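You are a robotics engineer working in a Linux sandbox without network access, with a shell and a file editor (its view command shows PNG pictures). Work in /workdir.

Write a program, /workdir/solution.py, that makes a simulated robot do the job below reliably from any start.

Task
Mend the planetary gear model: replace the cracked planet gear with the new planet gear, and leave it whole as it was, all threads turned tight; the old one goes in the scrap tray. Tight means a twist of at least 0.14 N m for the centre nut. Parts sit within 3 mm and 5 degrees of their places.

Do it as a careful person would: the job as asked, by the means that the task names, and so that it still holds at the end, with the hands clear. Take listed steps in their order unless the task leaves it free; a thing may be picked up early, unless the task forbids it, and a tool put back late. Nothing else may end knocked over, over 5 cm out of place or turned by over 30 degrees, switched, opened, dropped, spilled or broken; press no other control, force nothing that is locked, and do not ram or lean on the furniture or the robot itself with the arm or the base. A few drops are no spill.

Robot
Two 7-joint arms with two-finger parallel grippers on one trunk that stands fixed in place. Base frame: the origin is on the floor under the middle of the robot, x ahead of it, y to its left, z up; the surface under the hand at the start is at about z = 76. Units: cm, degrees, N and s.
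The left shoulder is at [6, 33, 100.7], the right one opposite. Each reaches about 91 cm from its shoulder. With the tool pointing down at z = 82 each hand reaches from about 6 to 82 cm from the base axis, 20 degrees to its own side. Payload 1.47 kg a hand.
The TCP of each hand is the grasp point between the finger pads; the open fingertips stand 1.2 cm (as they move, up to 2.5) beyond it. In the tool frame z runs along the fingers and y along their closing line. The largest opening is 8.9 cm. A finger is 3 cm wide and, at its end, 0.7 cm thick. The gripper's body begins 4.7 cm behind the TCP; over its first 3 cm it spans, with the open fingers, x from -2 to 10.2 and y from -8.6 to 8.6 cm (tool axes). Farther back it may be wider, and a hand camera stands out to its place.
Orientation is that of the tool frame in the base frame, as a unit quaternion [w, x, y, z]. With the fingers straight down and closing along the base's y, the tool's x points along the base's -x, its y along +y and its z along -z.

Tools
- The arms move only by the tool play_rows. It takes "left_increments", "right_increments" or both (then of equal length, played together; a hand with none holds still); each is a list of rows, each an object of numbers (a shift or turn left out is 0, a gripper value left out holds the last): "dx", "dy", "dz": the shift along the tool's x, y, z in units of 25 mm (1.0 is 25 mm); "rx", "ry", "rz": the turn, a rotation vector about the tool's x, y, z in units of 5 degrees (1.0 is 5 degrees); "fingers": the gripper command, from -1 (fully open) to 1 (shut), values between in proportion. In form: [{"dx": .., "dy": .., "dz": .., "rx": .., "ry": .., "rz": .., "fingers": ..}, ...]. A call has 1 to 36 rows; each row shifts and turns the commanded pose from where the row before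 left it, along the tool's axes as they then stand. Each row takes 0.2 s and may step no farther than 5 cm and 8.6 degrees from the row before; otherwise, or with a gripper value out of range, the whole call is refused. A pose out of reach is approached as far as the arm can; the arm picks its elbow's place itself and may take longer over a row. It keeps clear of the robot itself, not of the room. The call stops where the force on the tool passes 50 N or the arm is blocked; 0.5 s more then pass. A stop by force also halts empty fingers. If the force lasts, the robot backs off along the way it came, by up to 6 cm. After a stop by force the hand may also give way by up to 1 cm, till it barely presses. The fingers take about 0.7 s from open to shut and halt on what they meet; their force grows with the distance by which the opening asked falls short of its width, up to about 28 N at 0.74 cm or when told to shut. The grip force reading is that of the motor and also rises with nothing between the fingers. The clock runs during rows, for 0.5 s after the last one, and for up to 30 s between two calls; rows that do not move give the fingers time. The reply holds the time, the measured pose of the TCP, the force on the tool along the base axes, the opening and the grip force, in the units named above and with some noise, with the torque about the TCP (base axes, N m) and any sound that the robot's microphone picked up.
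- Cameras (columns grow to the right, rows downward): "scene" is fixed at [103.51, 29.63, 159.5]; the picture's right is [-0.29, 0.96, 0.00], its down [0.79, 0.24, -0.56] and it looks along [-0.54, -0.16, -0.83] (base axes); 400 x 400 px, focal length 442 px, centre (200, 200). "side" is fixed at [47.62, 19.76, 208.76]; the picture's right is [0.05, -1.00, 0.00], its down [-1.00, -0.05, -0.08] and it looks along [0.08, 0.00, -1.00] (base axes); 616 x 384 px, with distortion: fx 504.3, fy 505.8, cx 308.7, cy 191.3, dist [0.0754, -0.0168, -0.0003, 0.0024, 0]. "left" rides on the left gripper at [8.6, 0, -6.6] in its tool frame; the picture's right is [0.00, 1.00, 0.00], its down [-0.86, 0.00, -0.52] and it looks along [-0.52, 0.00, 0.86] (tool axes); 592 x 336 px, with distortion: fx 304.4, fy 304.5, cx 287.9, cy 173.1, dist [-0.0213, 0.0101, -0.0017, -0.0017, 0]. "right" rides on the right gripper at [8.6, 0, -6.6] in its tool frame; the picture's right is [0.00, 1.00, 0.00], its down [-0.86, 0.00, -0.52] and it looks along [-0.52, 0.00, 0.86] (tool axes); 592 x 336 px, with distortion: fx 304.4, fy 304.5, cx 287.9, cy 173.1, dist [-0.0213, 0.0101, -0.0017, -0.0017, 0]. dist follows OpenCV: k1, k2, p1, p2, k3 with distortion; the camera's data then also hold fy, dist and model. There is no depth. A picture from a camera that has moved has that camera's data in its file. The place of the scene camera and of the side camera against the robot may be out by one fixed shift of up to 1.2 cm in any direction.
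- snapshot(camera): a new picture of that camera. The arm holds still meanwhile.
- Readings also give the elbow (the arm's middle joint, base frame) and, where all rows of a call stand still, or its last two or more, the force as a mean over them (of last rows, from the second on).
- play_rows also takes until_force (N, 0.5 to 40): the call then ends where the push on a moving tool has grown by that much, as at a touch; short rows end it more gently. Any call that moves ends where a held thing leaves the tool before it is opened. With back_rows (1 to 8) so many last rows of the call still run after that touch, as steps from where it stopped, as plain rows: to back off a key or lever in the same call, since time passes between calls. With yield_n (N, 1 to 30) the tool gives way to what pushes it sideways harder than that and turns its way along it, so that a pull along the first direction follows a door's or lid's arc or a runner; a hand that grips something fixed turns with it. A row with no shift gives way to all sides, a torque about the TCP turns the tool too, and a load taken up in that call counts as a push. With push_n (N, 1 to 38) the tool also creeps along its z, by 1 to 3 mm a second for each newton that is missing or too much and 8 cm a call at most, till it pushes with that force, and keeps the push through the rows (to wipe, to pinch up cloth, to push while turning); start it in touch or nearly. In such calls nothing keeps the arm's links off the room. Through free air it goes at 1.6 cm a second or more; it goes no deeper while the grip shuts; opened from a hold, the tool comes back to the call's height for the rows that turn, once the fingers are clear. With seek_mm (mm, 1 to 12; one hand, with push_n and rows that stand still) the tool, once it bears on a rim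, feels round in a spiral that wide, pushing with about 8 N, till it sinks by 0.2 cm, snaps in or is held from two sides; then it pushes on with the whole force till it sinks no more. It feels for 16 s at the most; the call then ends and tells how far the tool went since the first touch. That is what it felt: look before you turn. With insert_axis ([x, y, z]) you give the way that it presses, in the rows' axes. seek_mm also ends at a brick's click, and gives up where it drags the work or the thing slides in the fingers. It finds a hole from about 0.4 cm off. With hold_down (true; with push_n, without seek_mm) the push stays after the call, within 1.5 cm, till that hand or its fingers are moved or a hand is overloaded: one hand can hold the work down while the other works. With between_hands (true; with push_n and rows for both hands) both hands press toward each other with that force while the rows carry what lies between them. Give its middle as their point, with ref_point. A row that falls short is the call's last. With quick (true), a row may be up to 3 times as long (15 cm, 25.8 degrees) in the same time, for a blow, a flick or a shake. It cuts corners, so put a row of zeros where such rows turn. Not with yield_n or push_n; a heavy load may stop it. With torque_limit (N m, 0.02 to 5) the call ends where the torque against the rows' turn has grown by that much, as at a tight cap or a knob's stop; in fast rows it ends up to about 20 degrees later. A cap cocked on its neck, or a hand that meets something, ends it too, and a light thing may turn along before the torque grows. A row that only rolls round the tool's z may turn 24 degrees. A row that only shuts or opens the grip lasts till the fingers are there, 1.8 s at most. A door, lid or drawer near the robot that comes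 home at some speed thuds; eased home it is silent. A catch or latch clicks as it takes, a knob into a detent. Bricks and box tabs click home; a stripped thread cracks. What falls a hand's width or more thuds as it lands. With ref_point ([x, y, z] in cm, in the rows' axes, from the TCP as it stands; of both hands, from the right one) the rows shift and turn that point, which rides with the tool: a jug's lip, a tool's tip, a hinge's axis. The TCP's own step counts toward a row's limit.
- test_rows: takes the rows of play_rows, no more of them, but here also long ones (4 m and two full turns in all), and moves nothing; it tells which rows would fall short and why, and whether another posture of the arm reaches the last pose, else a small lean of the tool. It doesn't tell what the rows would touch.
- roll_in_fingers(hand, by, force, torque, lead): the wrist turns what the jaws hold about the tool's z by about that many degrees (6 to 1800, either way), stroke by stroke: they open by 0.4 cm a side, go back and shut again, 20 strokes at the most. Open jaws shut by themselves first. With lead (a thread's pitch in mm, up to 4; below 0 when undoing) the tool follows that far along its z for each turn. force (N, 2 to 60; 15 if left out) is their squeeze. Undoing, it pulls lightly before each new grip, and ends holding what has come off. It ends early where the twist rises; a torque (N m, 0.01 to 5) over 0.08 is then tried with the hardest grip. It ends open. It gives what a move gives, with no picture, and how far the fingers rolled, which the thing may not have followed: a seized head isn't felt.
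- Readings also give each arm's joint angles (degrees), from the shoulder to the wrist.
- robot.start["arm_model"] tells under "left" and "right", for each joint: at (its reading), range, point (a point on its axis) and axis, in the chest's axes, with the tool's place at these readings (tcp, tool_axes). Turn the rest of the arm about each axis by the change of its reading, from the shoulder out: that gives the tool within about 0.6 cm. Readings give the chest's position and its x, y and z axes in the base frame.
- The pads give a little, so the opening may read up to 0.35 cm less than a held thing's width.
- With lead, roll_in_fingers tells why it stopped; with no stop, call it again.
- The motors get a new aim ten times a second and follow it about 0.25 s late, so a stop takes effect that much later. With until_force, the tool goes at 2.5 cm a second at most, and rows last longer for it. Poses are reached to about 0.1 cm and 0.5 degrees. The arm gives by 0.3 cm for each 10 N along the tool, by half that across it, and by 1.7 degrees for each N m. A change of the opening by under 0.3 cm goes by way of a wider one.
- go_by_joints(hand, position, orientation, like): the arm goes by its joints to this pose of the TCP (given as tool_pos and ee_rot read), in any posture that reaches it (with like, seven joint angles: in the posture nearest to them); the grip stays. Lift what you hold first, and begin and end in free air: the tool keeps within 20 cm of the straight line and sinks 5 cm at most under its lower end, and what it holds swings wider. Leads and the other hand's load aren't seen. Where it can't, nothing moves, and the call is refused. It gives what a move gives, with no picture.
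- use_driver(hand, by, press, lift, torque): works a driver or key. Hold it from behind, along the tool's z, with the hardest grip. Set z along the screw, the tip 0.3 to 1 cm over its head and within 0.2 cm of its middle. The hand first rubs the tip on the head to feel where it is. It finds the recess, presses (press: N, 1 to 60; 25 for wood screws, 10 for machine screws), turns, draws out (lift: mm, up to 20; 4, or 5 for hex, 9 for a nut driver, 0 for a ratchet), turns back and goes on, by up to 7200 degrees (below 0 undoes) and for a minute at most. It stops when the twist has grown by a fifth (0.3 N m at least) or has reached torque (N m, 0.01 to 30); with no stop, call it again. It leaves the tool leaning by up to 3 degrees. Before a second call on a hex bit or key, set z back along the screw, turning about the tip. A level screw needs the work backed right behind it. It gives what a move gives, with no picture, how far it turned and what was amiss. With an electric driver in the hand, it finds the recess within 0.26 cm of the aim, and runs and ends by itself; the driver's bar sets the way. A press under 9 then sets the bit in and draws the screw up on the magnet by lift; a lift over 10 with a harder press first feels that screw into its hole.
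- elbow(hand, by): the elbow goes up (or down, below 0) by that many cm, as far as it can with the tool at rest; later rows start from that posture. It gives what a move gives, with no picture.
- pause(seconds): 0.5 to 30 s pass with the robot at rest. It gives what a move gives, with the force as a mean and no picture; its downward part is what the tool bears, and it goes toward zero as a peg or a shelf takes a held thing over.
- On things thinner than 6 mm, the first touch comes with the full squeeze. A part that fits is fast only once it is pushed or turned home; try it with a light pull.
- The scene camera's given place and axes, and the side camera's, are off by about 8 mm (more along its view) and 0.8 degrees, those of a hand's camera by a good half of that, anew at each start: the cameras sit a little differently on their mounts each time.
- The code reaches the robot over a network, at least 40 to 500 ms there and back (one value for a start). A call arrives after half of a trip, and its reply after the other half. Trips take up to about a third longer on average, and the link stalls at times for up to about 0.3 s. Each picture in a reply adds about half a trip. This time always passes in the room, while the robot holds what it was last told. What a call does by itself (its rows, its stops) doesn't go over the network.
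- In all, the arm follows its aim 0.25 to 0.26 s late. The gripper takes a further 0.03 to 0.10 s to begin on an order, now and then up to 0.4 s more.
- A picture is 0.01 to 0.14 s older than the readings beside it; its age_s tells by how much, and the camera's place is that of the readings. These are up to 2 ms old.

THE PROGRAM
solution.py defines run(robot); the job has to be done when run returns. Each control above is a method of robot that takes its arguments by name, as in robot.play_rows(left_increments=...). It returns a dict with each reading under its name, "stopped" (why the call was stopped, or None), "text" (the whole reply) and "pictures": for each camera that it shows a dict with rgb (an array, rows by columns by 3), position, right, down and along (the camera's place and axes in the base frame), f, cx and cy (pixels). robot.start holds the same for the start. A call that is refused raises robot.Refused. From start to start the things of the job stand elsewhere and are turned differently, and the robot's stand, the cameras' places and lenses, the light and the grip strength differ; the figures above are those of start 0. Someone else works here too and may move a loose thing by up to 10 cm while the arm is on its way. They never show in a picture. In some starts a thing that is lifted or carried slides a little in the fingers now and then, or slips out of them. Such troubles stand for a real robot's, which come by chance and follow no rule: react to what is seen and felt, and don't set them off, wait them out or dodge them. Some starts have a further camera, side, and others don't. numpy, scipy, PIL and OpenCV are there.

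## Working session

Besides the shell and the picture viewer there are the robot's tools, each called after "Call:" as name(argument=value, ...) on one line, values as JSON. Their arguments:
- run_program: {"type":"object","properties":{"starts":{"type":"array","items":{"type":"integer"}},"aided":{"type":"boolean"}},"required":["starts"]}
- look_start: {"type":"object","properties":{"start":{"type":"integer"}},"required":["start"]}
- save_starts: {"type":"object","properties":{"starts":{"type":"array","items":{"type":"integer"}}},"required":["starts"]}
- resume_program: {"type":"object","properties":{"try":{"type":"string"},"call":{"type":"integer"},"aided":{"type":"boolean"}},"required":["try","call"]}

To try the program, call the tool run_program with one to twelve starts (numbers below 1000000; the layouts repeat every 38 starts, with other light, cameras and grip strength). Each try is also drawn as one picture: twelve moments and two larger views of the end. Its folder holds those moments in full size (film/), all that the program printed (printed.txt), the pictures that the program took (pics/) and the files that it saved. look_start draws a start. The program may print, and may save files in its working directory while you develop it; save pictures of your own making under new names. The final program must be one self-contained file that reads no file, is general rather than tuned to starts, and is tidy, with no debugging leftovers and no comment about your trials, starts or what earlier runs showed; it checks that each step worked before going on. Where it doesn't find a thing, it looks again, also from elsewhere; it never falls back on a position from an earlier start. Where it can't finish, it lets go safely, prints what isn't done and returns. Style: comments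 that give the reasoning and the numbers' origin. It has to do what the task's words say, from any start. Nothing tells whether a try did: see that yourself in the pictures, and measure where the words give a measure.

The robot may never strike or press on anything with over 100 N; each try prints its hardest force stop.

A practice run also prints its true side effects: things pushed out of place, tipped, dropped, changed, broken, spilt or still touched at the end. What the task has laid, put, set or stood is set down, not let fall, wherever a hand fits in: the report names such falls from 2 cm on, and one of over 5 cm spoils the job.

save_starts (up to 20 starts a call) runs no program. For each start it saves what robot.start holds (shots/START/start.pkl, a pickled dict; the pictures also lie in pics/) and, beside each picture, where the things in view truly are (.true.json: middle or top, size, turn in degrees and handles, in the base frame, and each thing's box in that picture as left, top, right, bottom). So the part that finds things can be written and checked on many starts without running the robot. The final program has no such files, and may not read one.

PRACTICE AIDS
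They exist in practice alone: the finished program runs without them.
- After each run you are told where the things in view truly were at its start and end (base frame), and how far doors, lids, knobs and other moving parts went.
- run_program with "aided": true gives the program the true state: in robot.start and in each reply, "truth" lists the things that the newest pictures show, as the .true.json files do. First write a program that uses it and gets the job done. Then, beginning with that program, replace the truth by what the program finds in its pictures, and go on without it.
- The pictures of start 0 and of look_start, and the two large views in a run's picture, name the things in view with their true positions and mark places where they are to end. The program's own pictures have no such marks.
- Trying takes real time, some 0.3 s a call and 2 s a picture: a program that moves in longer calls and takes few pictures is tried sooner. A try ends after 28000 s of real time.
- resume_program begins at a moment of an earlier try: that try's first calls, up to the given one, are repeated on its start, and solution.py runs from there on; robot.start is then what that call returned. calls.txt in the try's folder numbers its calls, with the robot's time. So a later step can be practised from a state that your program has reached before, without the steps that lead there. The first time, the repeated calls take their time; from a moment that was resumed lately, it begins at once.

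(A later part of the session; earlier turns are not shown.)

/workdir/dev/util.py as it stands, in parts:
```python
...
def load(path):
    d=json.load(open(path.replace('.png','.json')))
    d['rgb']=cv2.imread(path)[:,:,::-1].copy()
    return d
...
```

```bash
cd /workdir && cat dev/a3_job.py dev/devtools.py build.py lg.sh
```

```text
# ---------------------------------------------------------------------------
# Handling
# ---------------------------------------------------------------------------

UP = np.array([0.0, 0.0, 1.0])
# The thread: M8, right-handed; from tight, the nut comes free after 6.2 turns.
PITCH, THREAD_LENGTH = 0.125, 0.77
# Between the nut's flats (2.6) and lobes (2.9) the fingers act as a spanner: they
# turn the nut, which lags by 15 degrees, without dragging the loose board about.
SPANNER, SPANNER_LAG = 2.75, 15
# The task asks for 0.14 N m; the nut is found at about 0.2, and the board slips at 0.35.
TIGHT = 0.2
# Offsets (x, y, yaw) at which a part that does not slip on is tried again.
NUDGES = [(0, 0, 0), (0, 0, 0)] + [
    (*(size * unit(45 * ring + 90 * k)[:2]), (-1) ** k * (1 + ring + k // 2))
    for ring, size in enumerate((0.06, 0.12)) for k in range(4)]


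def hand_points(width, opening):
    """The undersides of fingertips, knuckles and gripper body (tool frame), with margins."""
    def patch(x0, x1, y0, y1, z, spacing):
        x, y = np.meshgrid(np.arange(x0, x1 + 0.01, spacing), np.arange(y0, y1 + 0.01, spacing))
        half = np.c_[x.ravel(), y.ravel(), np.full(x.size, z)]
        return np.vstack([half, half * [1, -1, 1]])
    tip = fingertip(width)
    return np.vstack([patch(-1.6, 1.6, width / 2 + 0.2, opening / 2 + 1.0, tip, 0.2),
                      patch(-2.0, 2.0, width / 2 + 0.3, opening / 2 + 4.5, tip - 4.2, 0.5),
                      patch(-2.5, 11.0, 0, 9.0, -4.7, 0.5)])


class Job:
    def __init__(self, robot):
        self.arm, self.other_arm = Arm(robot, "left"), Arm(robot, "right")
        self.scene = Scene(robot, self.arm)
        self.model = self.scene.model
        self.crank_angle = None
        self.nut_tight = False

    # -- planning ----------------------------------------------------------

    def opening(self, part):
        return part.width + 1.3

    def best_pose(self, arm, part, poses, preferred_yaw):
        """Of the hand poses (p, yaw, lean) that the wrist allows, a clear one near this yaw."""
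        obstacles, points = self.scene.others(part), hand_points(part.width, self.opening(part))

        def cost(pose):
            p, yaw, lean = pose
            hand = p + points @ tool_axes(yaw, lean).T
            overlap = max((body.shape.top_over(body.to_local(hand)) - body.to_local(hand)[:, 2]).max()
                          for body in obstacles)
            beyond = abs(yaw - arm.middle_yaw(p)) - arm.ROLL
            return 1e4 * (beyond > 0) + 1e3 * np.clip(overlap, 0, 5) + abs(yaw - preferred_yaw)

        poses = [(p, arm.middle_yaw(p) + wrap(yaw - arm.middle_yaw(p)), lean) for p, yaw, lean in poses]
        note("   pose cost", round(min(map(cost, poses))))  # dev
        return min(poses, key=cost)

    def grip_pose(self, arm, part, body):
        angle = arm.lean_to_reach(body.p + (part.tip + fingertip(part.width)) * UP)
        poses = []
        for yaw in body.yaw + part.grip_yaw + np.arange(0, 360, part.grip_period):
            # A lean is about the closing line, and brings a corner of the 3 cm wide fingertip lower.
            lean, corner = lean_towards(yaw + 180, angle), 1.5 * unit(angle)[1]
            closing = yaw + (90 if abs(wrap(yaw + 90 - body.yaw, 120)) < 1 else -90)
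            tip = body.p + part.tip * UP + corner * (UP - unit(yaw)) + part.off_centre * unit(closing)
            poses.append((tip - fingertip(part.width) * tool_axes(yaw, lean)[:, 2], yaw, lean))
        if angle or part is CRANK:
            preferred = arm.middle_yaw(body.p)
        elif part is OLD_GEAR and part in self.model.mounted:
            preferred = arm.middle_yaw(body.p) + wrap(bearing(self.model.axis - body.p) - arm.middle_yaw(body.p))
        elif part is NUT and self.on_post(body):
            preferred = arm.middle_yaw(body.p) - arm.ROLL
        else:
            preferred = arm.yaw
        return self.best_pose(arm, part, poses, preferred)

    def placing_pose(self, arm, part, grasp, target, period, preferred_yaw):
        """The hand pose that brings the held part to the target, turned by any multiple of period."""
        poses = []
        for turn in np.arange(0, 360, period):
            R = rot_z(turn) @ target.R @ grasp.R.T
            poses.append((target.p - R @ grasp.p, *yaw_and_lean(R)))
        return self.best_pose(arm, part, poses, preferred_yaw)

    def on_post(self, body):
        return flat_distance(body.p, self.model.axis) < 0.3

    # -- picking -----------------------------------------------------------

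    def grip(self, arm, part, body):
        """From over the part, go down and close on it."""
        p, yaw, lean = self.grip_pose(arm, part, body)
        above = at_height(p, arm.aim[2])
        arm.go(above, yaw, lean if arm.lean_to_reach(above) == 0 else None)
        arm.open_to(self.opening(part))
        arm.go(at_height(p, min(p[2] + part.shape.height + 0.8, above[2])), yaw, lean, step=2, rest=1)
        arm.go(p, step=0.4, until_force=6)
        arm.settle()
        arm.open_to(0)
        note("grip", part.name, arm.p, round(yaw), lean.round(), "w", arm.width, "F", arm.reading("force"))  # dev
        # The nut may be caught on its lobes, which are 0.3 cm wider than its flats.
        if abs(arm.width - part.width) > 0.35:
            raise Mishap(f"the fingers missed the {part.name}")

    def pick(self, part, body):
        arm, scene = self.arm, self.scene
        in_model = flat_distance(body.p, self.model.axis) < RING_RADIUS
        self.grip(arm, part, body)
        if part is NUT and self.on_post(body):
            body = self.unscrew(body)
        # While the part still rests on something, its height is known and one view fixes the rest.
        view = scene.look()
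        tilt = 1.5 if in_model else 0.05
        centred = body.p + view.tool.R[:, 1] * ((view.tool.p - body.p) @ view.tool.R[:, 1]) * (part is not SPIDER)
        body, share = fit_body(view, Body(part.shape, centred, body.R), [0.2, 0.2, 0.01, tilt, tilt, 5],
                               scene.others(part))
        scene.held, scene.grasp = part, body.seen_from(view.tool)
        self.first_sight = self.seen_in_hand(view)[0]
        note("   grasp", scene.grasp.p.round(2), "share", round(share, 2), "tilt", round(body.tilt, 1), "off axis", ((body.p - self.model.seat(part).p) @ view.tool.R).round(2) if in_model else "")  # dev
        dev_overlay("grasp " + part.name, view, [body], scene.others(part))  # dev
        scene.loose.pop(part, None)
        if part in self.model.mounted:
            self.model.mounted.remove(part)
        if in_model:
            self.draw_off(part.entries[0] + 0.4 - (body.p[2] - self.model.table))
        scene.rise()

    def draw_off(self, lift):
        """Lift the part off its shaft, never pulling as hard as the board weighs (8 N)."""
        arm, top = self.arm, self.arm.aim[2] + max(lift, 0.1)
        for _ in range(6):
            if arm.move(at_height(arm.aim, top), step=0.4, until_force=5):
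                return
            self.check_width()
            # The arm gives by 0.015 cm for each newton sideways, so this takes the side load off.
            arm.play([{}] * 3)
            arm.go(arm.aim + 0.015 * arm.reading("force") * [1, 1, 0])
        raise Mishap(f"the {self.scene.held.name} does not come off")

    def check_width(self):
        if abs(self.arm.width - self.scene.held.width) > 0.45:
            raise Mishap(f"the {self.scene.held.name} has left the fingers")

    def seen_in_hand(self, view):
        """Where the held part's outline lies in the picture, and the share of it found."""
        expected = self.scene.grasp.carried_by(view.tool)
        body, share = fit_body(view, expected, [0.2, 0.2, 0.2, 4, 4, 4])
        dev_overlay("in hand", view, [body])  # dev
        rim = expected.shape.edges(1e3 * UP)[0]
        return view.project(body.to_base(rim)), share

    def check_grasp(self, view):
        """A slide along the line of sight hardly shows, so any slide calls for a fresh grip."""
        self.check_width()
        pixels, share = self.seen_in_hand(view)
        slide = np.linalg.norm(pixels - self.first_sight, axis=1).mean()
        note("   slide px", round(slide, 2), "share", round(share, 2), "w", self.arm.width)  # dev
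        if slide > 1.5 or share < 0.45:  # 1.5 px are 0.06 cm
            raise Mishap(f"the {self.scene.held.name} has slid in the fingers")

    # -- putting down ------------------------------------------------------

    def release(self):
        arm, scene = self.arm, self.scene
        part, body = scene.held, scene.grasp.carried_by(Body(None, arm.p, arm.R))
        scene.held, scene.loose[part] = None, body
        arm.open_to(self.opening(part))
        scene.rise()

    def lower_to_touch(self, arm, p, yaw, lean):
        """From over p, go down until the held part touches; it may hang up to 1.5 cm low."""
        arm.go(at_height(p, arm.aim[2]), yaw)
        arm.go(p + 2 * UP, yaw, lean, step=2, rest=1)
        if arm.move(p - 0.8 * UP, step=0.15, until_force=3):
            raise Mishap("nothing is under the part")
        note("   touch", round(arm.p[2] - p[2], 2))  # dev

    def find_parking(self, part):
        scene = self.scene
        around = np.array([self.model.axis + 14.5 * unit(angle) for angle in range(0, 360, 15)])
        for shift in (-6, -14, 0):
            if self.plan_view is None:
                self.plan_view = scene.overview(self.model.axis + shift * unit(0))
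            spot = scene.parking_spot(self.plan_view, part, self.model.axis, 32, around)
            if spot is not None:
                return spot
            self.plan_view = None
        raise Unfinished(f"there is no room on the table for the {part.name}")

    def park(self, part):
        arm, scene = self.arm, self.scene
        spot = self.find_parking(part)
        scene.hover(spot)
        self.check_width()
        spot = scene.parking_spot(scene.look(), part, spot, 12, spot + np.mgrid[-2:3, -2:3, 0:1].reshape(3, -1).T)
        if spot is None:
            self.plan_view = None
            raise Mishap("the parking place is taken")
        # The crank goes back one way round only, so it is laid down the way it sits in the model.
        target = Body(part.shape, spot, self.model.seat(part).yaw)
        turned_as_seated = yaw_and_lean(target.R @ scene.grasp.R.T)[0]
        middle = arm.middle_yaw(spot)
        preferred = middle + wrap(turned_as_seated - middle) if part is CRANK else arm.yaw
        self.lower_to_touch(arm, *self.placing_pose(arm, part, scene.grasp, target, 15, preferred))
        self.release()

    def scrap(self, part):
        arm, scene = self.arm, self.scene
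        tray = scene.locate(TRAY)
        self.check_width()
        # The tray has 2.6 cm to spare around the gear; 1.5 of them may save a lean.
        spot = tray.p + TRAY_FLOOR * UP
        if arm.lean_to_reach(spot + 4 * UP):
            spot = spot - 1.5 * unit(arm.azimuth(spot))
        p, yaw, lean = self.placing_pose(arm, part, scene.grasp, Body(part.shape, spot, 0), 15, arm.yaw)
        self.lower_to_touch(arm, p, yaw, scene.needed_lean(p, lean))
        self.release()

    # -- mounting ----------------------------------------------------------

    def seating_pose(self, part):
        arm, seat = self.arm, self.model.seat(part)
        middle = arm.middle_yaw(seat.p)
        if part is NEW_GEAR:
            preferred = middle + wrap(bearing(self.model.axis - seat.p) - middle)
        else:
            preferred = middle + arm.ROLL if part is NUT else arm.yaw
        p, yaw, lean = self.placing_pose(arm, part, self.scene.grasp, seat, part.period, preferred)
        if np.linalg.norm(lean) > 6 or abs(yaw - middle) > arm.ROLL:
            raise Mishap(f"the {part.name} needs another grip")
        return p, yaw, lean

    def push_down(self, z):
        """Go down to z gently; a side load from a chamfer stops the hand too, so it tries on."""
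        arm = self.arm
        for _ in range(4):
            before = arm.p[2]
            if arm.move(at_height(arm.aim, z), step=0.25, until_force=4):
                break
            self.check_width()
            if before - arm.p[2] < 0.05:
                break
        return arm.p[2] - z

    def slip_on(self, part, rest_height):
        """Lower the held part over its shaft, stage by stage, until it rests at that height."""
        arm, scene = self.arm, self.scene
        heights = [entry + 0.2 for entry in part.entries] + [rest_height - 0.15]
        scene.hover(*self.seating_pose(part)[:2])
        self.check_width()
        scene.track_model(scene.look())
        p, yaw, lean = self.seating_pose(part)
        arm.go(at_height(p, arm.aim[2]), yaw, lean)
        arm.go(p + (heights[0] + 0.3 - part.seat) * UP, step=0.5, rest=2, until_force=5)
        view = scene.look()
        self.check_grasp(view)
        scene.track_model(view)
        p, yaw, lean = self.seating_pose(part)
        for stage, (upper, lower) in enumerate(zip(heights, heights[1:])):
            # Once on its pin, the gear can only turn until its teeth find their gaps.
            guided = part is NEW_GEAR and stage > 0
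            for dx, dy, turn in NUDGES:
                start = at_height(arm.aim, p[2]) if guided else p + [dx, dy, 0]
                arm.go(start + (upper - part.seat) * UP, yaw + turn * (2 if guided else 1), lean, rest=1)
                if not guided:
                    arm.settle()
                short = self.push_down(p[2] + lower - part.seat)
                note("   stage", part.name, stage, np.round([dx, dy, turn], 2), "short", round(short, 2), "off", (arm.p - p)[:2].round(2), "F", arm.reading("force"))  # dev
                if short < 0.27:
                    break
            else:
                raise Mishap(f"the {part.name} does not go on")

    def mount(self, part):
        self.slip_on(part, part.seat)
        turn = self.crank_angle - self.model.state[Model.SUN]
        if part is CRANK and abs(turn) > 1.5:
            # Turning the crank back to where it stood brings all the gears back with it.
            self.arm.go(None, self.arm.yaw + turn, turn=2, torque_limit=0.15)
            self.model.state += Model.TRAIN * turn / Model.TRAIN[Model.SUN]
        self.release()

    # -- the nut -----------------------------------------------------------

    def turn_nut(self, yaw, turn=23.0, **options):
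        """Turn the hand to this yaw, following the thread up or down."""
        arm = self.arm
        return arm.move(arm.aim + PITCH * (yaw - arm.yaw) / 360 * UP, yaw, turn=turn, **options)

    def regrip_nut(self, flats, direction):
        """Open, turn back as far as the wrist allows and stand square to the flats at that yaw."""
        arm, axis = self.arm, self.model.axis
        limit = arm.middle_yaw(axis) - direction * arm.ROLL
        arm.open_to(self.opening(NUT))
        arm.go(at_height(axis, arm.aim[2]), limit + direction * ((direction * (flats - limit)) % 60), (0, 0), turn=23)
        arm.settle()

    def nut_is_free(self):
        """A light pull: the nut either comes along or is held by the thread."""
        arm, low = self.arm, self.arm.aim
        free = arm.move(low + 0.35 * UP, step=0.1, until_force=3)
        self.check_nut()
        arm.go(low)
        note("   pull", free)  # dev
        return free

    def check_nut(self):
        if abs(self.arm.width - NUT.width) > 0.45:
            raise Mishap("the nut has left the fingers")

    def unscrew(self, body):
        """Undo the gripped nut until it is free. Returns its body, still in the fingers."""
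        arm = self.arm
        end = arm.middle_yaw(body.p) + arm.ROLL
        grasp = body.seen_from(Body(None, arm.aim, tool_axes(arm.yaw)))
        to_go = (THREAD_LENGTH - (body.p[2] - self.model.seat(NUT).p[2])) / PITCH * 360
        self.nut_tight = False
        self.turn_nut(arm.yaw + 30, turn=5)
        for _ in range(12):
            # The last part of the thread is undone with a firm grip, so the nut cannot fall.
            firm = to_go < 2 * arm.ROLL + 250
            arm.open_to(0 if firm else SPANNER)
            lag = 0 if firm else SPANNER_LAG
            start = arm.yaw
            self.turn_nut(end)
            to_go -= arm.yaw - start - lag
            note("stroke", round(start), round(arm.yaw), "to go", round(to_go), "w", arm.width, "F", arm.reading("force"), "J7", arm.reading("joint angles")[6])  # dev
            if firm and self.nut_is_free():
                return grasp.carried_by(Body(None, arm.p, arm.R))
            self.regrip_nut(arm.yaw - lag, 1)
        raise Mishap("the nut does not come off")

    def screw_on(self, part):
        arm, scene = self.arm, self.scene
        self.slip_on(part, part.seat + THREAD_LENGTH + 0.05)
        end = arm.middle_yaw(self.model.axis) - arm.ROLL
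        to_go = THREAD_LENGTH / PITCH * 360
        for _ in range(3):
            start = arm.yaw
            self.push_down(arm.aim[2] - 0.2)
            arm.go(arm.aim - 0.08 * UP)  # about 3 N on the thread's start
            self.turn_nut(start - 80, turn=15)
            to_go -= start - arm.yaw
            if not self.nut_is_free():
                break
        else:
            raise Mishap("the nut's thread does not catch")
        scene.held, scene.loose[NUT] = None, self.model.seat(NUT)
        for _ in range(16):
            arm.open_to(SPANNER)
            start = arm.yaw
            through = self.turn_nut(end, turn=23 if to_go > 2 * arm.ROLL + 250 else 8, torque_limit=0.1)
            to_go -= start - arm.yaw - SPANNER_LAG
            note("stroke", round(start), round(arm.yaw), "to go", round(to_go), "w", arm.width, "F", arm.reading("force"), "J7", arm.reading("joint angles")[6])  # dev
            self.regrip_nut(arm.yaw + SPANNER_LAG, -1)
            if (not through or to_go < 30) and self.tighten():
                arm.open_to(self.opening(NUT))
                scene.rise()
                return
        raise Mishap("the nut does not come tight")

    def tighten(self):
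        """Turn with a firm grip while feeling the twist, which rises by 0.015 N m a degree."""
        arm = self.arm
        zero = arm.twist(4)
        arm.open_to(0)
        self.check_nut()
        start, twist = arm.yaw, 0.0
        while twist < TIGHT:
            if start - arm.yaw > (60 if twist > 0.08 else 30):
                return False
            self.turn_nut(arm.yaw - (1.0 if twist > 0.14 else 3.0))
            twist = arm.twist(1) - zero
            if twist > 0.14:
                twist = arm.twist(4) - zero
            note("   twist", round(start - arm.yaw, 1), round(twist, 3))  # dev
        self.nut_tight = True
        return True

    # -- the steps ---------------------------------------------------------

    def back_off(self):
        """After a mishap: keep a part that is still held, else open; then go straight up."""
        arm, scene = self.arm, self.scene
        arm.play([{}] * 3)
        if scene.held and abs(arm.width - scene.held.width) > 0.45:
            fallen = scene.grasp.carried_by(Body(None, arm.p, arm.R))
            scene.loose[scene.held] = Body(fallen.shape, at_height(fallen.p, self.model.table), fallen.yaw)
            scene.held = None
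        if not scene.held:
            arm.open_to(max(arm.width + 0.8, 4))
        elif arm.aim[2] < self.model.table + CARRY - 0.1:
            self.draw_off(self.model.table + CARRY - arm.aim[2])
        scene.rise()

    def attempt(self, step, what, tries=10):
        """Repeat the step until it says that all is well."""
        upset = False
        for _ in range(tries):
            try:
                if upset:
                    self.back_off()
                upset = False
                if step():
                    return
            except Mishap as mishap:
                print(f"{what}: {mishap}; trying again")
                note("MISHAP", what, mishap)  # dev
                upset = True
        raise Unfinished(f"{what} did not succeed")

    def bring(self, part, put, arrived, what):
        """Move the part until a fresh look shows that it has arrived."""
        def step():
            if self.scene.held:
                self.park(self.scene.held)
            body = self.scene.locate(part)
            if arrived(part, body):
                return True
            self.pick(part, body)
            put(part)
            return False
        note("=====", what, "t", self.arm.reply["time_s"])  # dev
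        self.attempt(step, what)

    def is_parked(self, part, body):
        return flat_distance(body.p, self.model.axis) > 12

    def is_scrapped(self, part, body):
        tray = self.scene.loose.get(TRAY)
        return tray is not None and (np.abs(tray.to_local(body.p)[:2]) < [5, 4]).all()

    def is_mounted(self, part, body):
        return part in self.model.mounted and (part is not NUT or self.nut_tight)

    def get_ready(self):
        # The right hand starts over the work area, so it moves to its own side first.
        self.other_arm.unwind(self.other_arm.shoulder + [30, -3, 10])
        self.arm.unwind(self.arm.shoulder + [40, -5, 10])
        self.arm.open_to(8.9)

    def run(self):
        self.plan_view = None
        self.get_ready()
        self.attempt(lambda: self.scene.survey() is None, "surveying the model", tries=3)
        self.crank_angle = self.model.state[Model.SUN]
        for part in (NUT, COLLAR, CRANK, SPIDER):
            self.bring(part, self.park, self.is_parked, f"taking the {part.name} off")
            self.plan_view = None
        self.bring(OLD_GEAR, self.scrap, self.is_scrapped, "scrapping the cracked gear")
        for part in (NEW_GEAR, SPIDER, CRANK, COLLAR):
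            self.bring(part, self.mount, self.is_mounted, f"putting the {part.name} on")
        self.bring(NUT, self.screw_on, self.is_mounted, "screwing the nut on")
        self.arm.go(self.arm.aim + 6 * UP)


def run(robot):
    dev_start(robot)  # dev
    job = Job(robot)
    try:
        job.run()
        print("The gear model is mended.")
    except Unfinished as reason:
        print(f"Not done: {reason}.")
    dev_end(job)  # dev


# ---- dev only ----
import time as _time, os as _os, pickle as _pickle
_D = dict(n=0, log=None, k=0)
np.set_printoptions(suppress=True, linewidth=200)
def note(*a):
    print(*a, file=_D['log'], flush=True)
def dev_start(robot):
    _D.update(n=0, k=0, log=open('log.txt', 'w'), t0=_time.process_time(), views=[])
    snap = robot.snapshot
    class R: pass
    _D['robot'] = robot
def dev_end(job):
    note('END t', job.arm.reply['time_s'], 'cpu', round(_time.process_time() - _D['t0']), 'pictures', _D['n'])
def dev_stop(arm):
    s = arm.reply['stopped'] or 'OUT OF REACH'
    extra = [l[:100] for l in arm.reply['text'].split('\n') if not l.startswith(('time_s', 'left_', 'right_', 'chest', 'left joints', 'right joints', 'stopped in'))]
    if 'as was asked' not in s or extra: note('   STOP', arm.reply['time_s'], s[:110], extra, arm.p, 'w', arm.width)
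def dev_view(scene, view):
    _D['n'] += 1; view.n = _D['n']
    note('  look', view.n, 't', scene.arm.reply['time_s'], view.tool.p.round(1), 'yaw', round(scene.arm.yaw), 'lean', scene.arm.lean.round(), 'w', scene.arm.width)
    _D['views'].append(dict(n=view.n, mount=scene.mount.copy(), w=scene.arm.width, tool=(view.tool.p, view.tool.R), state=scene.model.state.copy(), mounted=[p.name for p in scene.model.mounted], held=scene.held and scene.held.name, fits=[]))
    _pickle.dump(_D['views'], open('views.pkl', 'wb'))
def dev_overlay(tag, view, fitted, hiding=()):
    _D['k'] += 1
    _D['views'][view.n - 1]['fits'].append((tag, fitted[0].p, fitted[0].R))
    cv2.imwrite('o%03d_%d_%s.jpg' % (view.n, _D['k'], tag.replace(' ', '_')), overlay(view, fitted, hiding, pad=25))
def dev_room(view, room, needed, cost):
    im = np.dstack([np.clip(room * 25, 0, 255)] * 3).astype(np.uint8)
    im[np.isfinite(cost), 1] = 255
    i, j = np.unravel_index(cost.argmin(), cost.shape); cv2.circle(im, (int(j), int(i)), 3, (0, 0, 255), -1)
    cv2.imwrite('room%03d.png' % view.n, im)
"""build.py dev|final [extra file]: joins the pieces into solution.py"""
import sys,re
mode=sys.argv[1]
src=''.join(open(f'dev/{f}.py').read() for f in ('head','v1_core','v2_parts','v3_find','a1_arm','a2_scene','a3_job'))
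if mode=='dev':
    u=open('dev/util.py').read()
    src+=open('dev/devtools.py').read()+u[u.index('def overlay'):u.index('def sheet')]
    for f in sys.argv[2:]: src+=open(f).read()
else:
    src=''.join(l for l in src.splitlines(True) if not l.rstrip().endswith('# dev'))
open('solution.py','w').write(src); compile(src,'solution.py','exec'); print(mode,src.count('\n'),'lines')
#!/bin/bash
# lg.sh [run dir|-] [grep -v pattern]
d=$1; [ -z "$d" -o "$d" = "-" ] && d=$(ls -dt runs/* | head -1)
sed 's/  */ /g' $d/log.txt | grep -Ev "${2:-settled}" | cut -c1-190
```

```bash
cd /workdir && ls -t runs | head -5 && ls runs/$(ls -t runs | head -1) | head -40 && cat dev/util.py && cat looks.py mont.py
```

```text
016_start11
015_start11
014_start4
013_start4
012_start0
calls.txt
film
film.png
log.txt
o002_1_gear_model.jpg
o003_2_gear_model.jpg
o004_3_gear_model.jpg
o004_6_survey.jpg
o005_4_gear_model.jpg
o006_5_gear_model.jpg
o009_7_centre_nut.jpg
o010_8_in_hand.jpg
o010_9_grasp_centre_nut.jpg
o013_10_centre_nut.jpg
o014_11_crank_collar.jpg
o015_12_in_hand.jpg
o015_13_grasp_crank_collar.jpg
o018_14_crank_collar.jpg
o019_15_sun_crank.jpg
o020_16_in_hand.jpg
o020_17_grasp_sun_crank.jpg
o036_18_sun_crank.jpg
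o036_19_sun_crank.jpg
o038_20_sun_crank.jpg
o038_21_sun_crank.jpg
o040_22_sun_crank.jpg
o040_23_sun_crank.jpg
o042_24_sun_crank.jpg
o042_25_sun_crank.jpg
o042_26_sun_crank.jpg
o042_27_sun_crank.jpg
o043_28_sun_crank.jpg
o043_29_sun_crank.jpg
o043_30_sun_crank.jpg
o043_31_sun_crank.jpg
o044_32_sun_crank.jpg
o044_33_sun_crank.jpg
o044_34_sun_crank.jpg
o044_35_sun_crank.jpg
o046_36_sun_crank.jpg
import json,glob,cv2,numpy as np
def load(path):
    d=json.load(open(path.replace('.png','.json')))
    d['rgb']=cv2.imread(path)[:,:,::-1].copy()
    return d
def overlay(view,fitted,hiding=(),scale=4,pad=12,crop=None):
    allp=[]
    for b in fitted:
        l,n,k=view.visible_edges(b,[o for o in fitted if o is not b]+list(hiding))
        allp.append((view.project(b.to_base(l)),k))
    P=np.vstack([p for p,_ in allp]+[np.zeros((0,2))])
    if crop is None:
        if len(P)==0: P=np.array([[0,0],view.size-1])
        x0,y0=np.maximum(P.min(0)-pad,0).astype(int); x1,y1=np.minimum(P.max(0)+pad,view.size).astype(int)
    else: x0,y0,x1,y1=crop
    scale=min(scale,900/max(x1-x0,y1-y0))
    im=view.rgb[y0:y1,x0:x1,::-1].astype(np.uint8)
    im=cv2.resize(im,None,fx=scale,fy=scale,interpolation=cv2.INTER_CUBIC)
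    for p,k in allp:
        for q,kk in zip(p,k):
            c=((q-[x0,y0]+0.5)*scale-0.5)
            cv2.circle(im,tuple(np.round(c*16).astype(int)),14,(255,0,255) if kk else (0,255,0),-1,cv2.LINE_AA,4)
    return im
def sheet(ims,path,cols=3,cell=None):
    if cell:
        ims=[cv2.resize(i,None,fx=cell/max(i.shape[:2]),fy=cell/max(i.shape[:2]),interpolation=cv2.INTER_AREA) for i in ims]
    H=max(i.shape[0] for i in ims);W=max(i.shape[1] for i in ims)
    ims=[cv2.copyMakeBorder(i,0,H-i.shape[0],0,W-i.shape[1],0) for i in ims]
    while len(ims)%cols: ims.append(np.zeros_like(ims[0]))
    cv2.imwrite(path,np.vstack([np.hstack(ims[i:i+cols]) for i in range(0,len(ims),cols)]))
CAM_R=np.array([[0,1,0],[-0.856,0,-0.517],[-0.517,0,0.856]]).T
def tool_of(pic):
    A=Rotation.from_matrix(np.array([pic['right'],pic['down'],pic['along']]).T).as_matrix()
    R=A@Rotation.from_matrix(CAM_R).as_matrix().T
    return np.array(pic['position'])-R@[8.6,0,-6.6],R
def mkview(path,w,mount=np.zeros(6)):
    pic=load(path); p,R=tool_of(pic)
    v=View(pic,mount); v.in_hand=finger_bodies(p,R,w); v.tool=Body(None,p,R); v.name=path; return v
def wall_report(name,items):
    """items: (view, body, others). per wall: outward offset and rim heights"""
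    shape=items[0][1].shape; walls=shape.walls; marks=shape.marks; shape.marks=[]
    for wi,wall in enumerate(walls):
        shape.walls=[wall]; A=[];B=[];W=[]
        for v,b,o in items:
            l,n,k=v.visible_edges(b,o)
            if len(l)==0: continue
            px=v.project(b.to_base(l)); off,con=v.nearest_edges(px,n,3)
            idx=np.linalg.norm(l[:,None,:2]-wall[0][None],axis=2).argmin(1)
            d=lambda dl:((v.project(b.to_base(l+dl*1e-2))-px)*n).sum(1)*100
            dz=d(np.array([0,0,1.]))
            A.append(np.c_[d(wall[2][idx]),dz*(abs(l[:,2]-wall[3])<1e-6),dz*(abs(l[:,2]-wall[4])<1e-6)]);B.append(off);W.append(np.clip((con-2)/12,0,1)*np.where(k,0.3,1))
        if not A: continue
        A,B,W=np.vstack(A),np.concatenate(B),np.concatenate(W); x=np.zeros(3)
        for _ in range(10):
            w=W/(1+((A@x-B)/0.6)**2); x=np.linalg.solve((A.T*w)@A+np.eye(3)*20,(A.T*w)@B)
        print(f'{name} wall{wi} n={len(B)} out {x[0]:+.3f} z0 {wall[3]}{x[1]:+.2f}({(A[:,1]!=0).sum()}) z1 {wall[4]}{x[2]:+.2f}({(A[:,2]!=0).sum()}) med|r| {np.median(abs(A@x-B)):.2f}')
    shape.walls=walls; shape.marks=marks
# looks.py run n1 n2 ... -> paths of the n-th left pictures
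import sys,glob
P=sorted(glob.glob(sys.argv[1]+'/pics/*_left.png'),key=lambda f:int(f.split('/')[-1].split('_')[0]))
P=[p for p in P if '/000_' not in p]
print(' '.join(P[int(n)-1] for n in sys.argv[2:]))
import sys,cv2,numpy as np
# usage: mont.py out cols scale [crop x0,y0,x1,y1 | -] files...
out,cols,scale,crop=sys.argv[1],int(sys.argv[2]),float(sys.argv[3]),sys.argv[4]
ims=[]
for f in sys.argv[5:]:
    im=cv2.imread(f)
    if crop!='-':
        x0,y0,x1,y1=map(int,crop.split(',')); im=im[y0:y1,x0:x1]
    im=cv2.resize(im,None,fx=scale,fy=scale,interpolation=cv2.INTER_CUBIC)
    cv2.putText(im,'/'.join(f.split('/')[-3::2]),(4,14),0,0.45,(0,255,255),1)
    ims.append(im)
H=max(i.shape[0] for i in ims);W=max(i.shape[1] for i in ims)
ims=[cv2.copyMakeBorder(i,0,H-i.shape[0],0,W-i.shape[1],0) for i in ims]
while len(ims)%cols: ims.append(np.zeros_like(ims[0]))
cv2.imwrite(out,np.vstack([np.hstack(ims[i:i+cols]) for i in range(0,len(ims),cols)]))
```

View /workdir/start0/pics/000_scene.png

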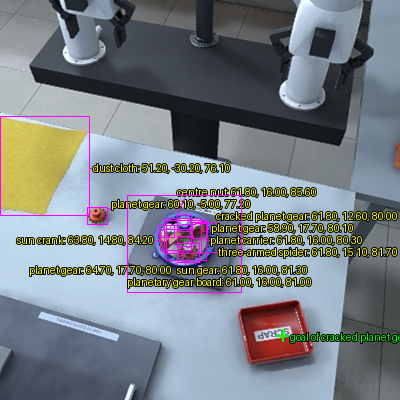

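View /workdir/runs/016_start11/film.png

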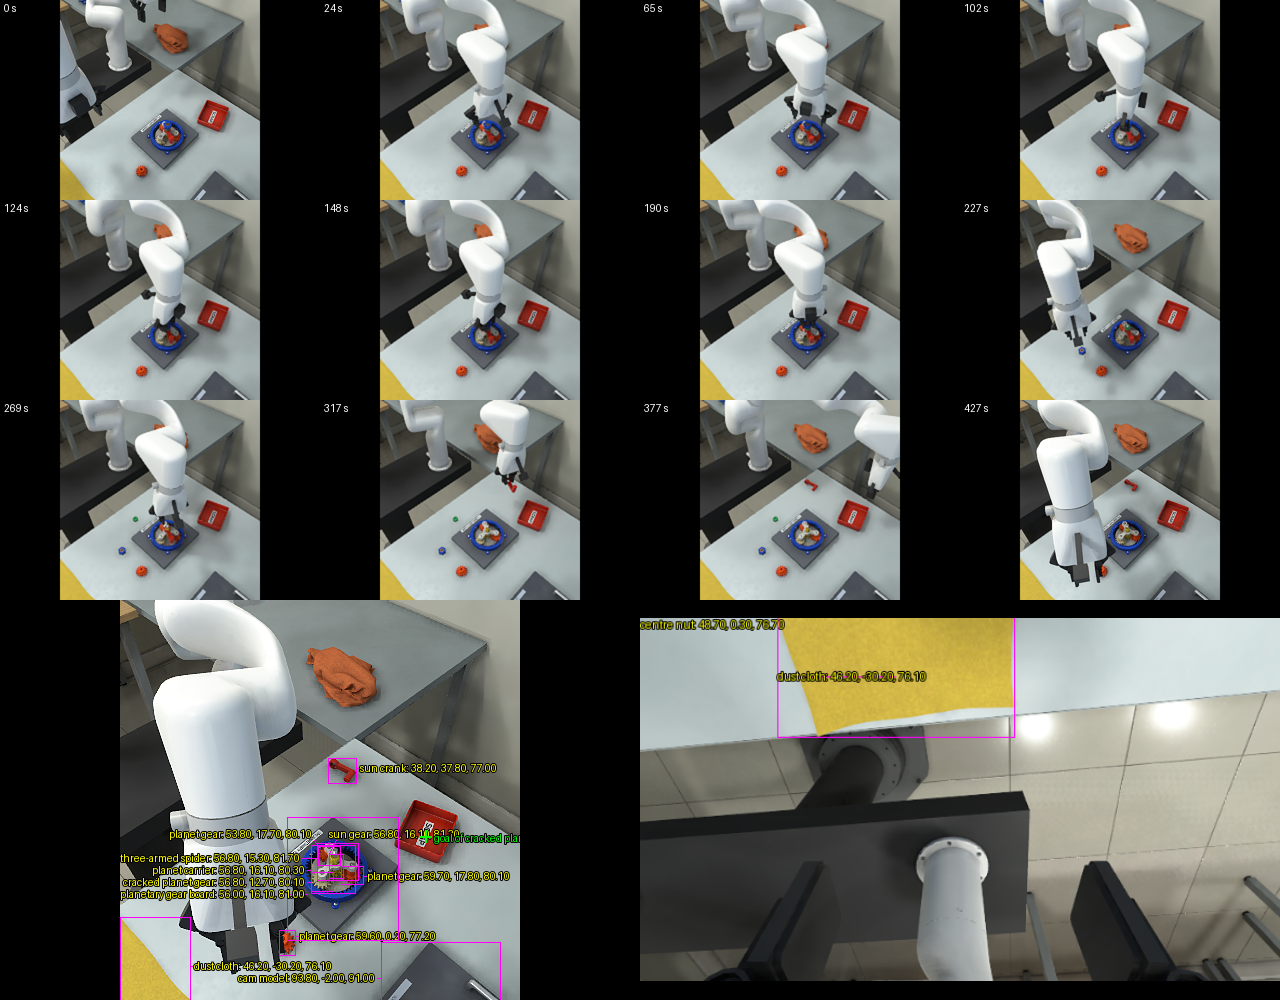

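```bash
cd /workdir && ./lg.sh runs/016_start11 "settled|sighting" | head -110; cat runs/016_start11/printed.txt | head -30
```

```text
 look 1 t 10.7 [ 60. 15.4 104. ] yaw 162 lean [ -8. -24.] w 8.87
 look 2 t 14.1 [57. 16. 90.9] yaw 162 lean [0. 0.] w 8.87
 confirm gear model [57.33 16.02 76.68] -90.4 tilt 0.0 share 0.69 colour 0.82
 look 3 t 28.4 [57.3 16.1 91. ] yaw 27 lean [0. 0.] w 8.87
 confirm gear model [56.44 15.49 76.77] -90.1 tilt 0.0 share 0.76 colour 0.88
 look 4 t 40.3 [57.2 16. 90.9] yaw 117 lean [0. 0.] w 8.87
 confirm gear model [57.25 15.53 76.77] -90.2 tilt 0.0 share 0.76 colour 0.89
 look 5 t 52.4 [57.4 16. 90.9] yaw 207 lean [0. 0.] w 8.87
 confirm gear model [57.22 16.34 76.74] -90.2 tilt 0.0 share 0.66 colour 0.8
 look 6 t 64.5 [57.4 16.1 91. ] yaw 297 lean [0. 0.] w 8.87
 confirm gear model [56.4 16.32 76.76] -90.1 tilt 0.0 share 0.73 colour 0.84
 look 7 t 77.8 [53.6 12.6 91. ] yaw 162 lean [19. -6.] w 8.87
 look 8 t 80.2 [56.1 20.3 91. ] yaw 162 lean [-19. 6.] w 8.87
survey [ 0.15 0.05 0.93 -0.04 0.15 0.02] [ 56.83 15.93 75.97 -90.07 -0.07 -0.07 59.94 3.28] [0.8 0.89 0.67 0.79 0.66 0.69 0.54 0.72 0.9 0.69 0.95 0.71]
orange [0.21 0.65 0.94]
===== taking the centre nut off t 81.9
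 look 9 t 95.7 [56.8 15.8 90.8] yaw 162 lean [0. 0.] w 8.87
 model [ 56.82 15.95 75.97 -90.17 -0.01 0.15 59.21 2.44] [0.69 0.97 0.7 0.85 0.67 0.74 0.33 0.87 0.8 0.67 1. 0.68]
 confirm centre nut [56.81 15.95 84.87] -88.1 tilt 0.5 share 0.68 colour 0.82
 pose cost 30
grip centre nut [56.83 16.01 87.54] 32 [-0. 0.] w 2.6 F [-0.5 1. 0.3]
stroke 62 321 to go 1986 w 2.79 F [-1.7 0.1 -0.2] J7 154.3
stroke 6 321 to go 1686 w 2.88 F [-1.2 2.7 0.8] J7 154.4
stroke 6 321 to go 1386 w 2.88 F [ 0. 0.9 -0.7] J7 154.2
stroke 6 321 to go 1086 w 2.87 F [0.6 2.4 0.4] J7 154.5
stroke 6 321 to go 786 w 2.88 F [-0.9 2.8 -0.5] J7 154.4
stroke 6 321 to go 486 w 2.87 F [2.3 0.3 0. ] J7 154.4
stroke 6 321 to go 171 w 2.69 F [-2.4 2.2 2.2] J7 154.3
 pull False
stroke 21 321 to go -129 w 2.68 F [-0.6 2.4 -0.9] J7 154.9
 pull True
 look 10 t 204.5 [56.9 15.9 88.8] yaw 321 lean [0. 0.] w 2.68
 grasp [-0.05 -0.1 2.72] share 0.66 tilt 0.5 off axis [-0.21 -0.07 -1.19]
 look 11 t 212.7 [ 48.9 16.5 104. ] yaw 159 lean [ -9. -23.] w 2.64
 look 12 t 215.6 [50.8 -1.2 90.9] yaw 159 lean [0. 0.] w 2.64
 pose cost 7
 touch -0.01
 look 13 t 226.9 [48.8 0.1 91. ] yaw 152 lean [0. 0.] w 3.86
 confirm centre nut [48.68 0.24 75.97] 24.5 tilt 0.0 share 0.86 colour 0.77
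===== taking the crank collar off t 226.9
 look 14 t 229.8 [57. 15.6 90.8] yaw 152 lean [0. 0.] w 3.86
 model [ 56.85 16.04 75.97 -89.61 0.05 -0.1 60.08 2.23] [0.71 0.98 0.67 0.7 0.33 0.7 0.71 0.79 0.92 0.76 0.66]
 confirm crank collar [56.85 16.04 83.67] -87.3 tilt 0.5 share 0.88 colour 0.91
 pose cost 0
grip crank collar [56.78 16.11 86.39] 153 [-0. -0.] w 2.2 F [-0.4 0.1 0.2]
 look 15 t 243.4 [56.8 16. 86.4] yaw 153 lean [-0. -0.] w 2.2
 grasp [-0.01 -0.09 2.73] share 0.85 tilt 0.8 off axis [-0.05 -0. 0.09]
 look 16 t 249.0 [ 49. 16.8 104. ] yaw 159 lean [ -9. -23.] w 2.2
 look 17 t 251.6 [40.5 6.2 91. ] yaw 159 lean [0. 0.] w 2.2
 pose cost 7
 touch -0.07
 look 18 t 263.5 [41. 13.5 90.9] yaw 152 lean [0. 0.] w 3.43
 confirm crank collar [41.07 13.46 75.97] -0.1 tilt 0.0 share 0.89 colour 0.95
===== taking the sun crank off t 263.5
 look 19 t 266.2 [56.8 16.2 90.8] yaw 152 lean [0. 0.] w 3.43
 model [ 56.82 16.06 75.97 -89.62 0.13 -0.13 59.8 2.23] [0.69 0.98 0.67 0.65 0.64 0.69 0.73 0.72 0.87 0.69]
 confirm sun crank [56.82 16.06 82.46] -29.7 tilt 1.7 share 0.83 colour 1.0
 pose cost 11
grip sun crank [56.84 16.05 85.17] 150 [-0. -0.] w 2.45 F [-0.1 1.2 0.3]
 look 20 t 280.5 [56.8 15.9 85.2] yaw 150 lean [-0. -0.] w 2.45
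 grasp [-0.07 -0.09 2.71] share 0.83 tilt 2.3 off axis [-0.02 0.04 0.09]
 look 21 t 286.8 [ 49. 16.6 104. ] yaw 159 lean [ -9. -23.] w 2.45
 look 22 t 289.7 [49.5 35.5 91.1] yaw 159 lean [0. 0.] w 2.45
MISHAP taking the sun crank off the parking place is taken
 look 23 t 293.7 [ 48.9 16.6 104. ] yaw 159 lean [ -9. -23.] w 2.45
 look 24 t 296.6 [49.5 35.9 91. ] yaw 159 lean [0. 0.] w 2.45
MISHAP taking the sun crank off the parking place is taken
 look 25 t 300.6 [ 49. 16.8 104. ] yaw 159 lean [ -9. -23.] w 2.45
 look 26 t 303.4 [49.9 35.5 91. ] yaw 159 lean [0. 0.] w 2.45
MISHAP taking the sun crank off the parking place is taken
 look 27 t 307.5 [ 49.1 16.6 104. ] yaw 159 lean [ -9. -23.] w 2.45
 look 28 t 310.4 [49.6 35.7 91. ] yaw 159 lean [0. 0.] w 2.45
MISHAP taking the sun crank off the parking place is taken
 look 29 t 314.4 [ 49.1 16.5 104.1] yaw 159 lean [ -9. -23.] w 2.45
 look 30 t 317.3 [49.2 35.8 91. ] yaw 159 lean [0. 0.] w 2.45
MISHAP taking the sun crank off the parking place is taken
 look 31 t 321.4 [ 49.1 16.6 104. ] yaw 159 lean [ -9. -23.] w 2.45
 look 32 t 324.2 [49.5 35.6 91. ] yaw 159 lean [0. 0.] w 2.45
MISHAP taking the sun crank off the parking place is taken
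 look 33 t 328.4 [ 49. 16.7 104. ] yaw 159 lean [ -9. -23.] w 2.45
 look 34 t 331.3 [49.2 35.5 91. ] yaw 159 lean [0. 0.] w 2.45
MISHAP taking the sun crank off the parking place is taken
 look 35 t 335.3 [ 48.9 16.7 103.9] yaw 159 lean [ -9. -23.] w 2.45
 STOP 338.6 stopped in row 10 (left hand): the held thing left the tool; the commanded pose is now the measured one ['heard: thud'] [49.31 35.73 91. ] w 0.0
MISHAP taking the sun crank off the left hand was stopped
 look 36 t 342.3 [49.2 35.7 91. ] yaw 159 lean [0. 0.] w 4.02
 confirm sun crank [40.53 39.41 75.97] -170.9 tilt 0.0 share 0.3 colour 0.72
 confirm sun crank [57.83 43.81 75.97] -91.0 tilt 0.0 share 0.2 colour 0.68
 look 37 t 346.0 [ 47.2 35.6 104. ] yaw 184 lean [ 2. -25.] w 4.02
 look 38 t 351.4 [41.2 39.6 91.1] yaw 184 lean [0. 0.] w 4.02
 confirm sun crank [34.54 38.25 75.97] 9.6 tilt 0.0 share 0.39 colour 0.74
 confirm sun crank [40.83 39.23 75.97] -171.9 tilt 0.0 share 0.44 colour 0.71
 look 39 t 354.8 [ 41.9 41.3 104.2] yaw 193 lean [ 6. -24.] w 4.02
 look 40 t 360.0 [35.5 38.4 91. ] yaw 193 lean [0. 0.] w 4.02
 confirm sun crank [35.51 38.38 75.97] 16.1 tilt 0.0 share 0.37 colour 0.74
 confirm sun crank [41.07 39.28 75.97] -171.7 tilt 0.0 share 0.46 colour 0.79
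 look 41 t 364.6 [ 60. 41.5 104.1] yaw 189 lean [ 4. -25.] w 4.02
 look 42 t 369.6 [57.6 40.2 91. ] yaw 189 lean [0. 0.] w 4.02
 confirm sun crank [57.54 40.77 75.97] -72.6 tilt 0.0 share 0.38 colour 0.91
 confirm sun crank [60.77 30.7 75.97] 8.9 tilt 0.0 share 0.22 colour 0.77
 confirm sun crank [66.43 32.26 75.97] -155.8 tilt 0.0 share 0.2 colour 0.76
 confirm sun crank [63.78 42.2 75.97] -179.9 tilt 0.0 share 0.3 colour 0.86
 look 43 t 373.3 [60.6 30.8 90.9] yaw 189 lean [0. 0.] w 4.02
 confirm sun crank [60.54 31.37 75.97] 107.6 tilt 0.0 share 0.39 colour 0.94
 confirm sun crank [57.48 40.89 75.97] -71.2 tilt 0.0 share 0.31 colour 0.93
 confirm sun crank [67.19 32.71 75.97] -169.9 tilt 0.0 share 0.32 colour 0.95
 confirm sun crank [63.97 41.02 75.97] -72.5 tilt 0.0 share 0.22 colour 0.95
 look 44 t 376.9 [66. 42.9 90.9] yaw 189 lean [0. 0.] w 4.02
 confirm sun crank [68.16 32.89 75.97] -154.0 tilt 0.0 share 0.29 colour 0.78
 confirm sun crank [57.57 40.76 75.97] -68.2 tilt 0.0 share 0.21 colour 1.0
taking the sun crank off: the parking place is taken; trying again
taking the sun crank off: the parking place is taken; trying again
taking the sun crank off: the parking place is taken; trying again
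taking the sun crank off: the parking place is taken; trying again
taking the sun crank off: the parking place is taken; trying again
taking the sun crank off: the parking place is taken; trying again
taking the sun crank off: the parking place is taken; trying again
taking the sun crank off: the left hand was stopped; trying again
Not done: the sun crank is nowhere to be seen.
```

```bash
cd /workdir && ls runs/016_start11 | grep -v '^o0' ; python - <<'E'
import json,glob,numpy as np,collections
D=collections.defaultdict(list)
for s in range(38):
    T={}
    for f in glob.glob(f'shots/{s}/pics/*.true.json'):
        d=json.load(open(f))
        items=d if isinstance(d,list) else d.get('things',d)
        for t in items:
            T[(t['name'],tuple(np.round(t.get('middle',t.get('top')))))]=t
    if s==0: print(list(T.values())[0])
    g=lambda n:[np.array(t.get('middle',t.get('top'))) for k,t in T.items() if k[0]==n]
    ax=g('sun gear')[0]
    for k,t in T.items():
        p=np.array(t.get('middle',t.get('top')))
        if np.linalg.norm((p-ax)[:2])>8: D[k[0]].append([*(p-ax)[:2],p[2],*t['size']])
for n,v in D.items():
    v=np.array(v); print(n,len(v),'min',v.min(0).round(0),'max',v.max(0).round(0))
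E
```

```text
calls.txt
film
film.png
log.txt
pics
printed.txt
room011.png
room012.png
room016.png
room017.png
room021.png
room023.png
room025.png
room027.png
room029.png
room031.png
room033.png
room035.png
solution.py
views.pklAttributeError: 'NoneType' object has no attribute 'rint'

The above exception was the direct cause of the following exception:

Traceback (most recent call last):
  File "<stdin>", line 9, in <module>
TypeError: loop of ufunc does not support argument 0 of type NoneType which has no callable rint method
```

```bash
cd /workdir && head -c 700 shots/0/pics/000_scene.true.json; echo; cat summ2.py
```

```text
{"time_s": 0.0, "things": [{"name": "planet carrier", "centre": [61.8, 16.0, 80.3], "size": [9.0, 9.0, 4.2], "yaw": -90.0, "tilt": 0, "foot_top_z": [78.2, 82.5], "box": [166, 220, 206, 260]}, {"name": "sun gear", "centre": [61.8, 16.0, 81.3], "size": [3.4, 3.4, 4.8], "yaw": -90.0, "tilt": 0, "foot_top_z": [78.9, 83.8], "box": [177, 236, 193, 246]}, {"name": "planet gear", "centre": [60.1, -5.0, 77.2], "size": [4.2, 4.2, 2.3], "yaw": 108.0, "tilt": 0, "foot_top_z": [76.0, 78.3], "box": [87, 207, 107, 224]}, {"name": "planet gear", "centre": [64.7, 17.7, 80.0], "size": [4.2, 4.2, 2.3], "yaw": -42.0, "tilt": 0, "foot_top_z": [78.9, 81.2], "box": [178, 243, 199, 262]}, {"name": "planet gear", "c
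import json,pickle,glob
import numpy as np
names=set()
for s in range(38):
    d=pickle.load(open(f'shots/{s}/start.pkl','rb'))
    th={}
    for f in sorted(glob.glob(f'shots/{s}/pics/*.true.json')):
        for t in json.load(open(f))['things']:
            k=(t['name'],tuple(t.get('centre',t.get('top',[]))))
            th[k]=t
    g=lambda n:[t for k,t in th.items() if k[0]==n]
    c=g('planet carrier')[0]; 
    C=np.array(c['centre'])
    new=[t for t in g('planet gear') if t['centre'][2]<79]
    cr=g('cracked planet gear')[0]; k=g('sun crank')[0]
    tray=[t for t in g('scrap tray') if 'top' in t]
    for kk in th: names.add(kk[0])
    print(s,'side' in d['pictures'],'C',c['centre'],c['yaw'],'crk',np.round(np.array(cr['centre'])-C,1)[:2],cr['yaw'],'crank',k['yaw'],'new',[(t['centre'],t['yaw']) for t in new],'tray',[(t['top'],t['yaw']) for t in tray],'cloth',[t['centre'][:2] for t in g('dust cloth')], d['pictures']['scene']['position'].round(0))
print(names)
```

```bash
cd /workdir && python - <<'E'
import json,glob,numpy as np,collections
np.set_printoptions(suppress=True)
D=collections.defaultdict(list)
for s in range(38):
    T={}
    for f in glob.glob(f'shots/{s}/pics/*.true.json'):
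        for t in json.load(open(f))['things']:
            c=t.get('centre',t.get('top'))
            if c is None or 'size' not in t: continue
            T[(t['name'],tuple(c))]=t
    ax=[np.array(k[1]) for k in T if k[0]=='planet carrier'][0]
    for k,t in T.items():
        p=np.array(k[1])
        if np.linalg.norm((p-ax)[:2])>8: D[k[0]].append([*(p-ax)[:2],p[2],*(t['size']+[0])[:3],t.get('yaw',0)])
for n,v in D.items():
    v=np.array(v); print(n,len(v),'min',v.min(0).round(0),'max',v.max(0).round(0))
E
python mont.py /tmp/m.png 4 0.5 - shots/{1,2,3,5,6,8,13,20,30,33,35,37}/pics/000_scene.png
```

```text
planet gear 38 min [ -15.  -28.   77.    4.    4.    2. -180.] max [  9. -14.  77.   4.   4.   2. 179.]
scrap tray 55 min [  -8.   12.   76.   11.    9.    0. -122.] max [ 17.  24.  78.  12.  10.   3. -55.]
```

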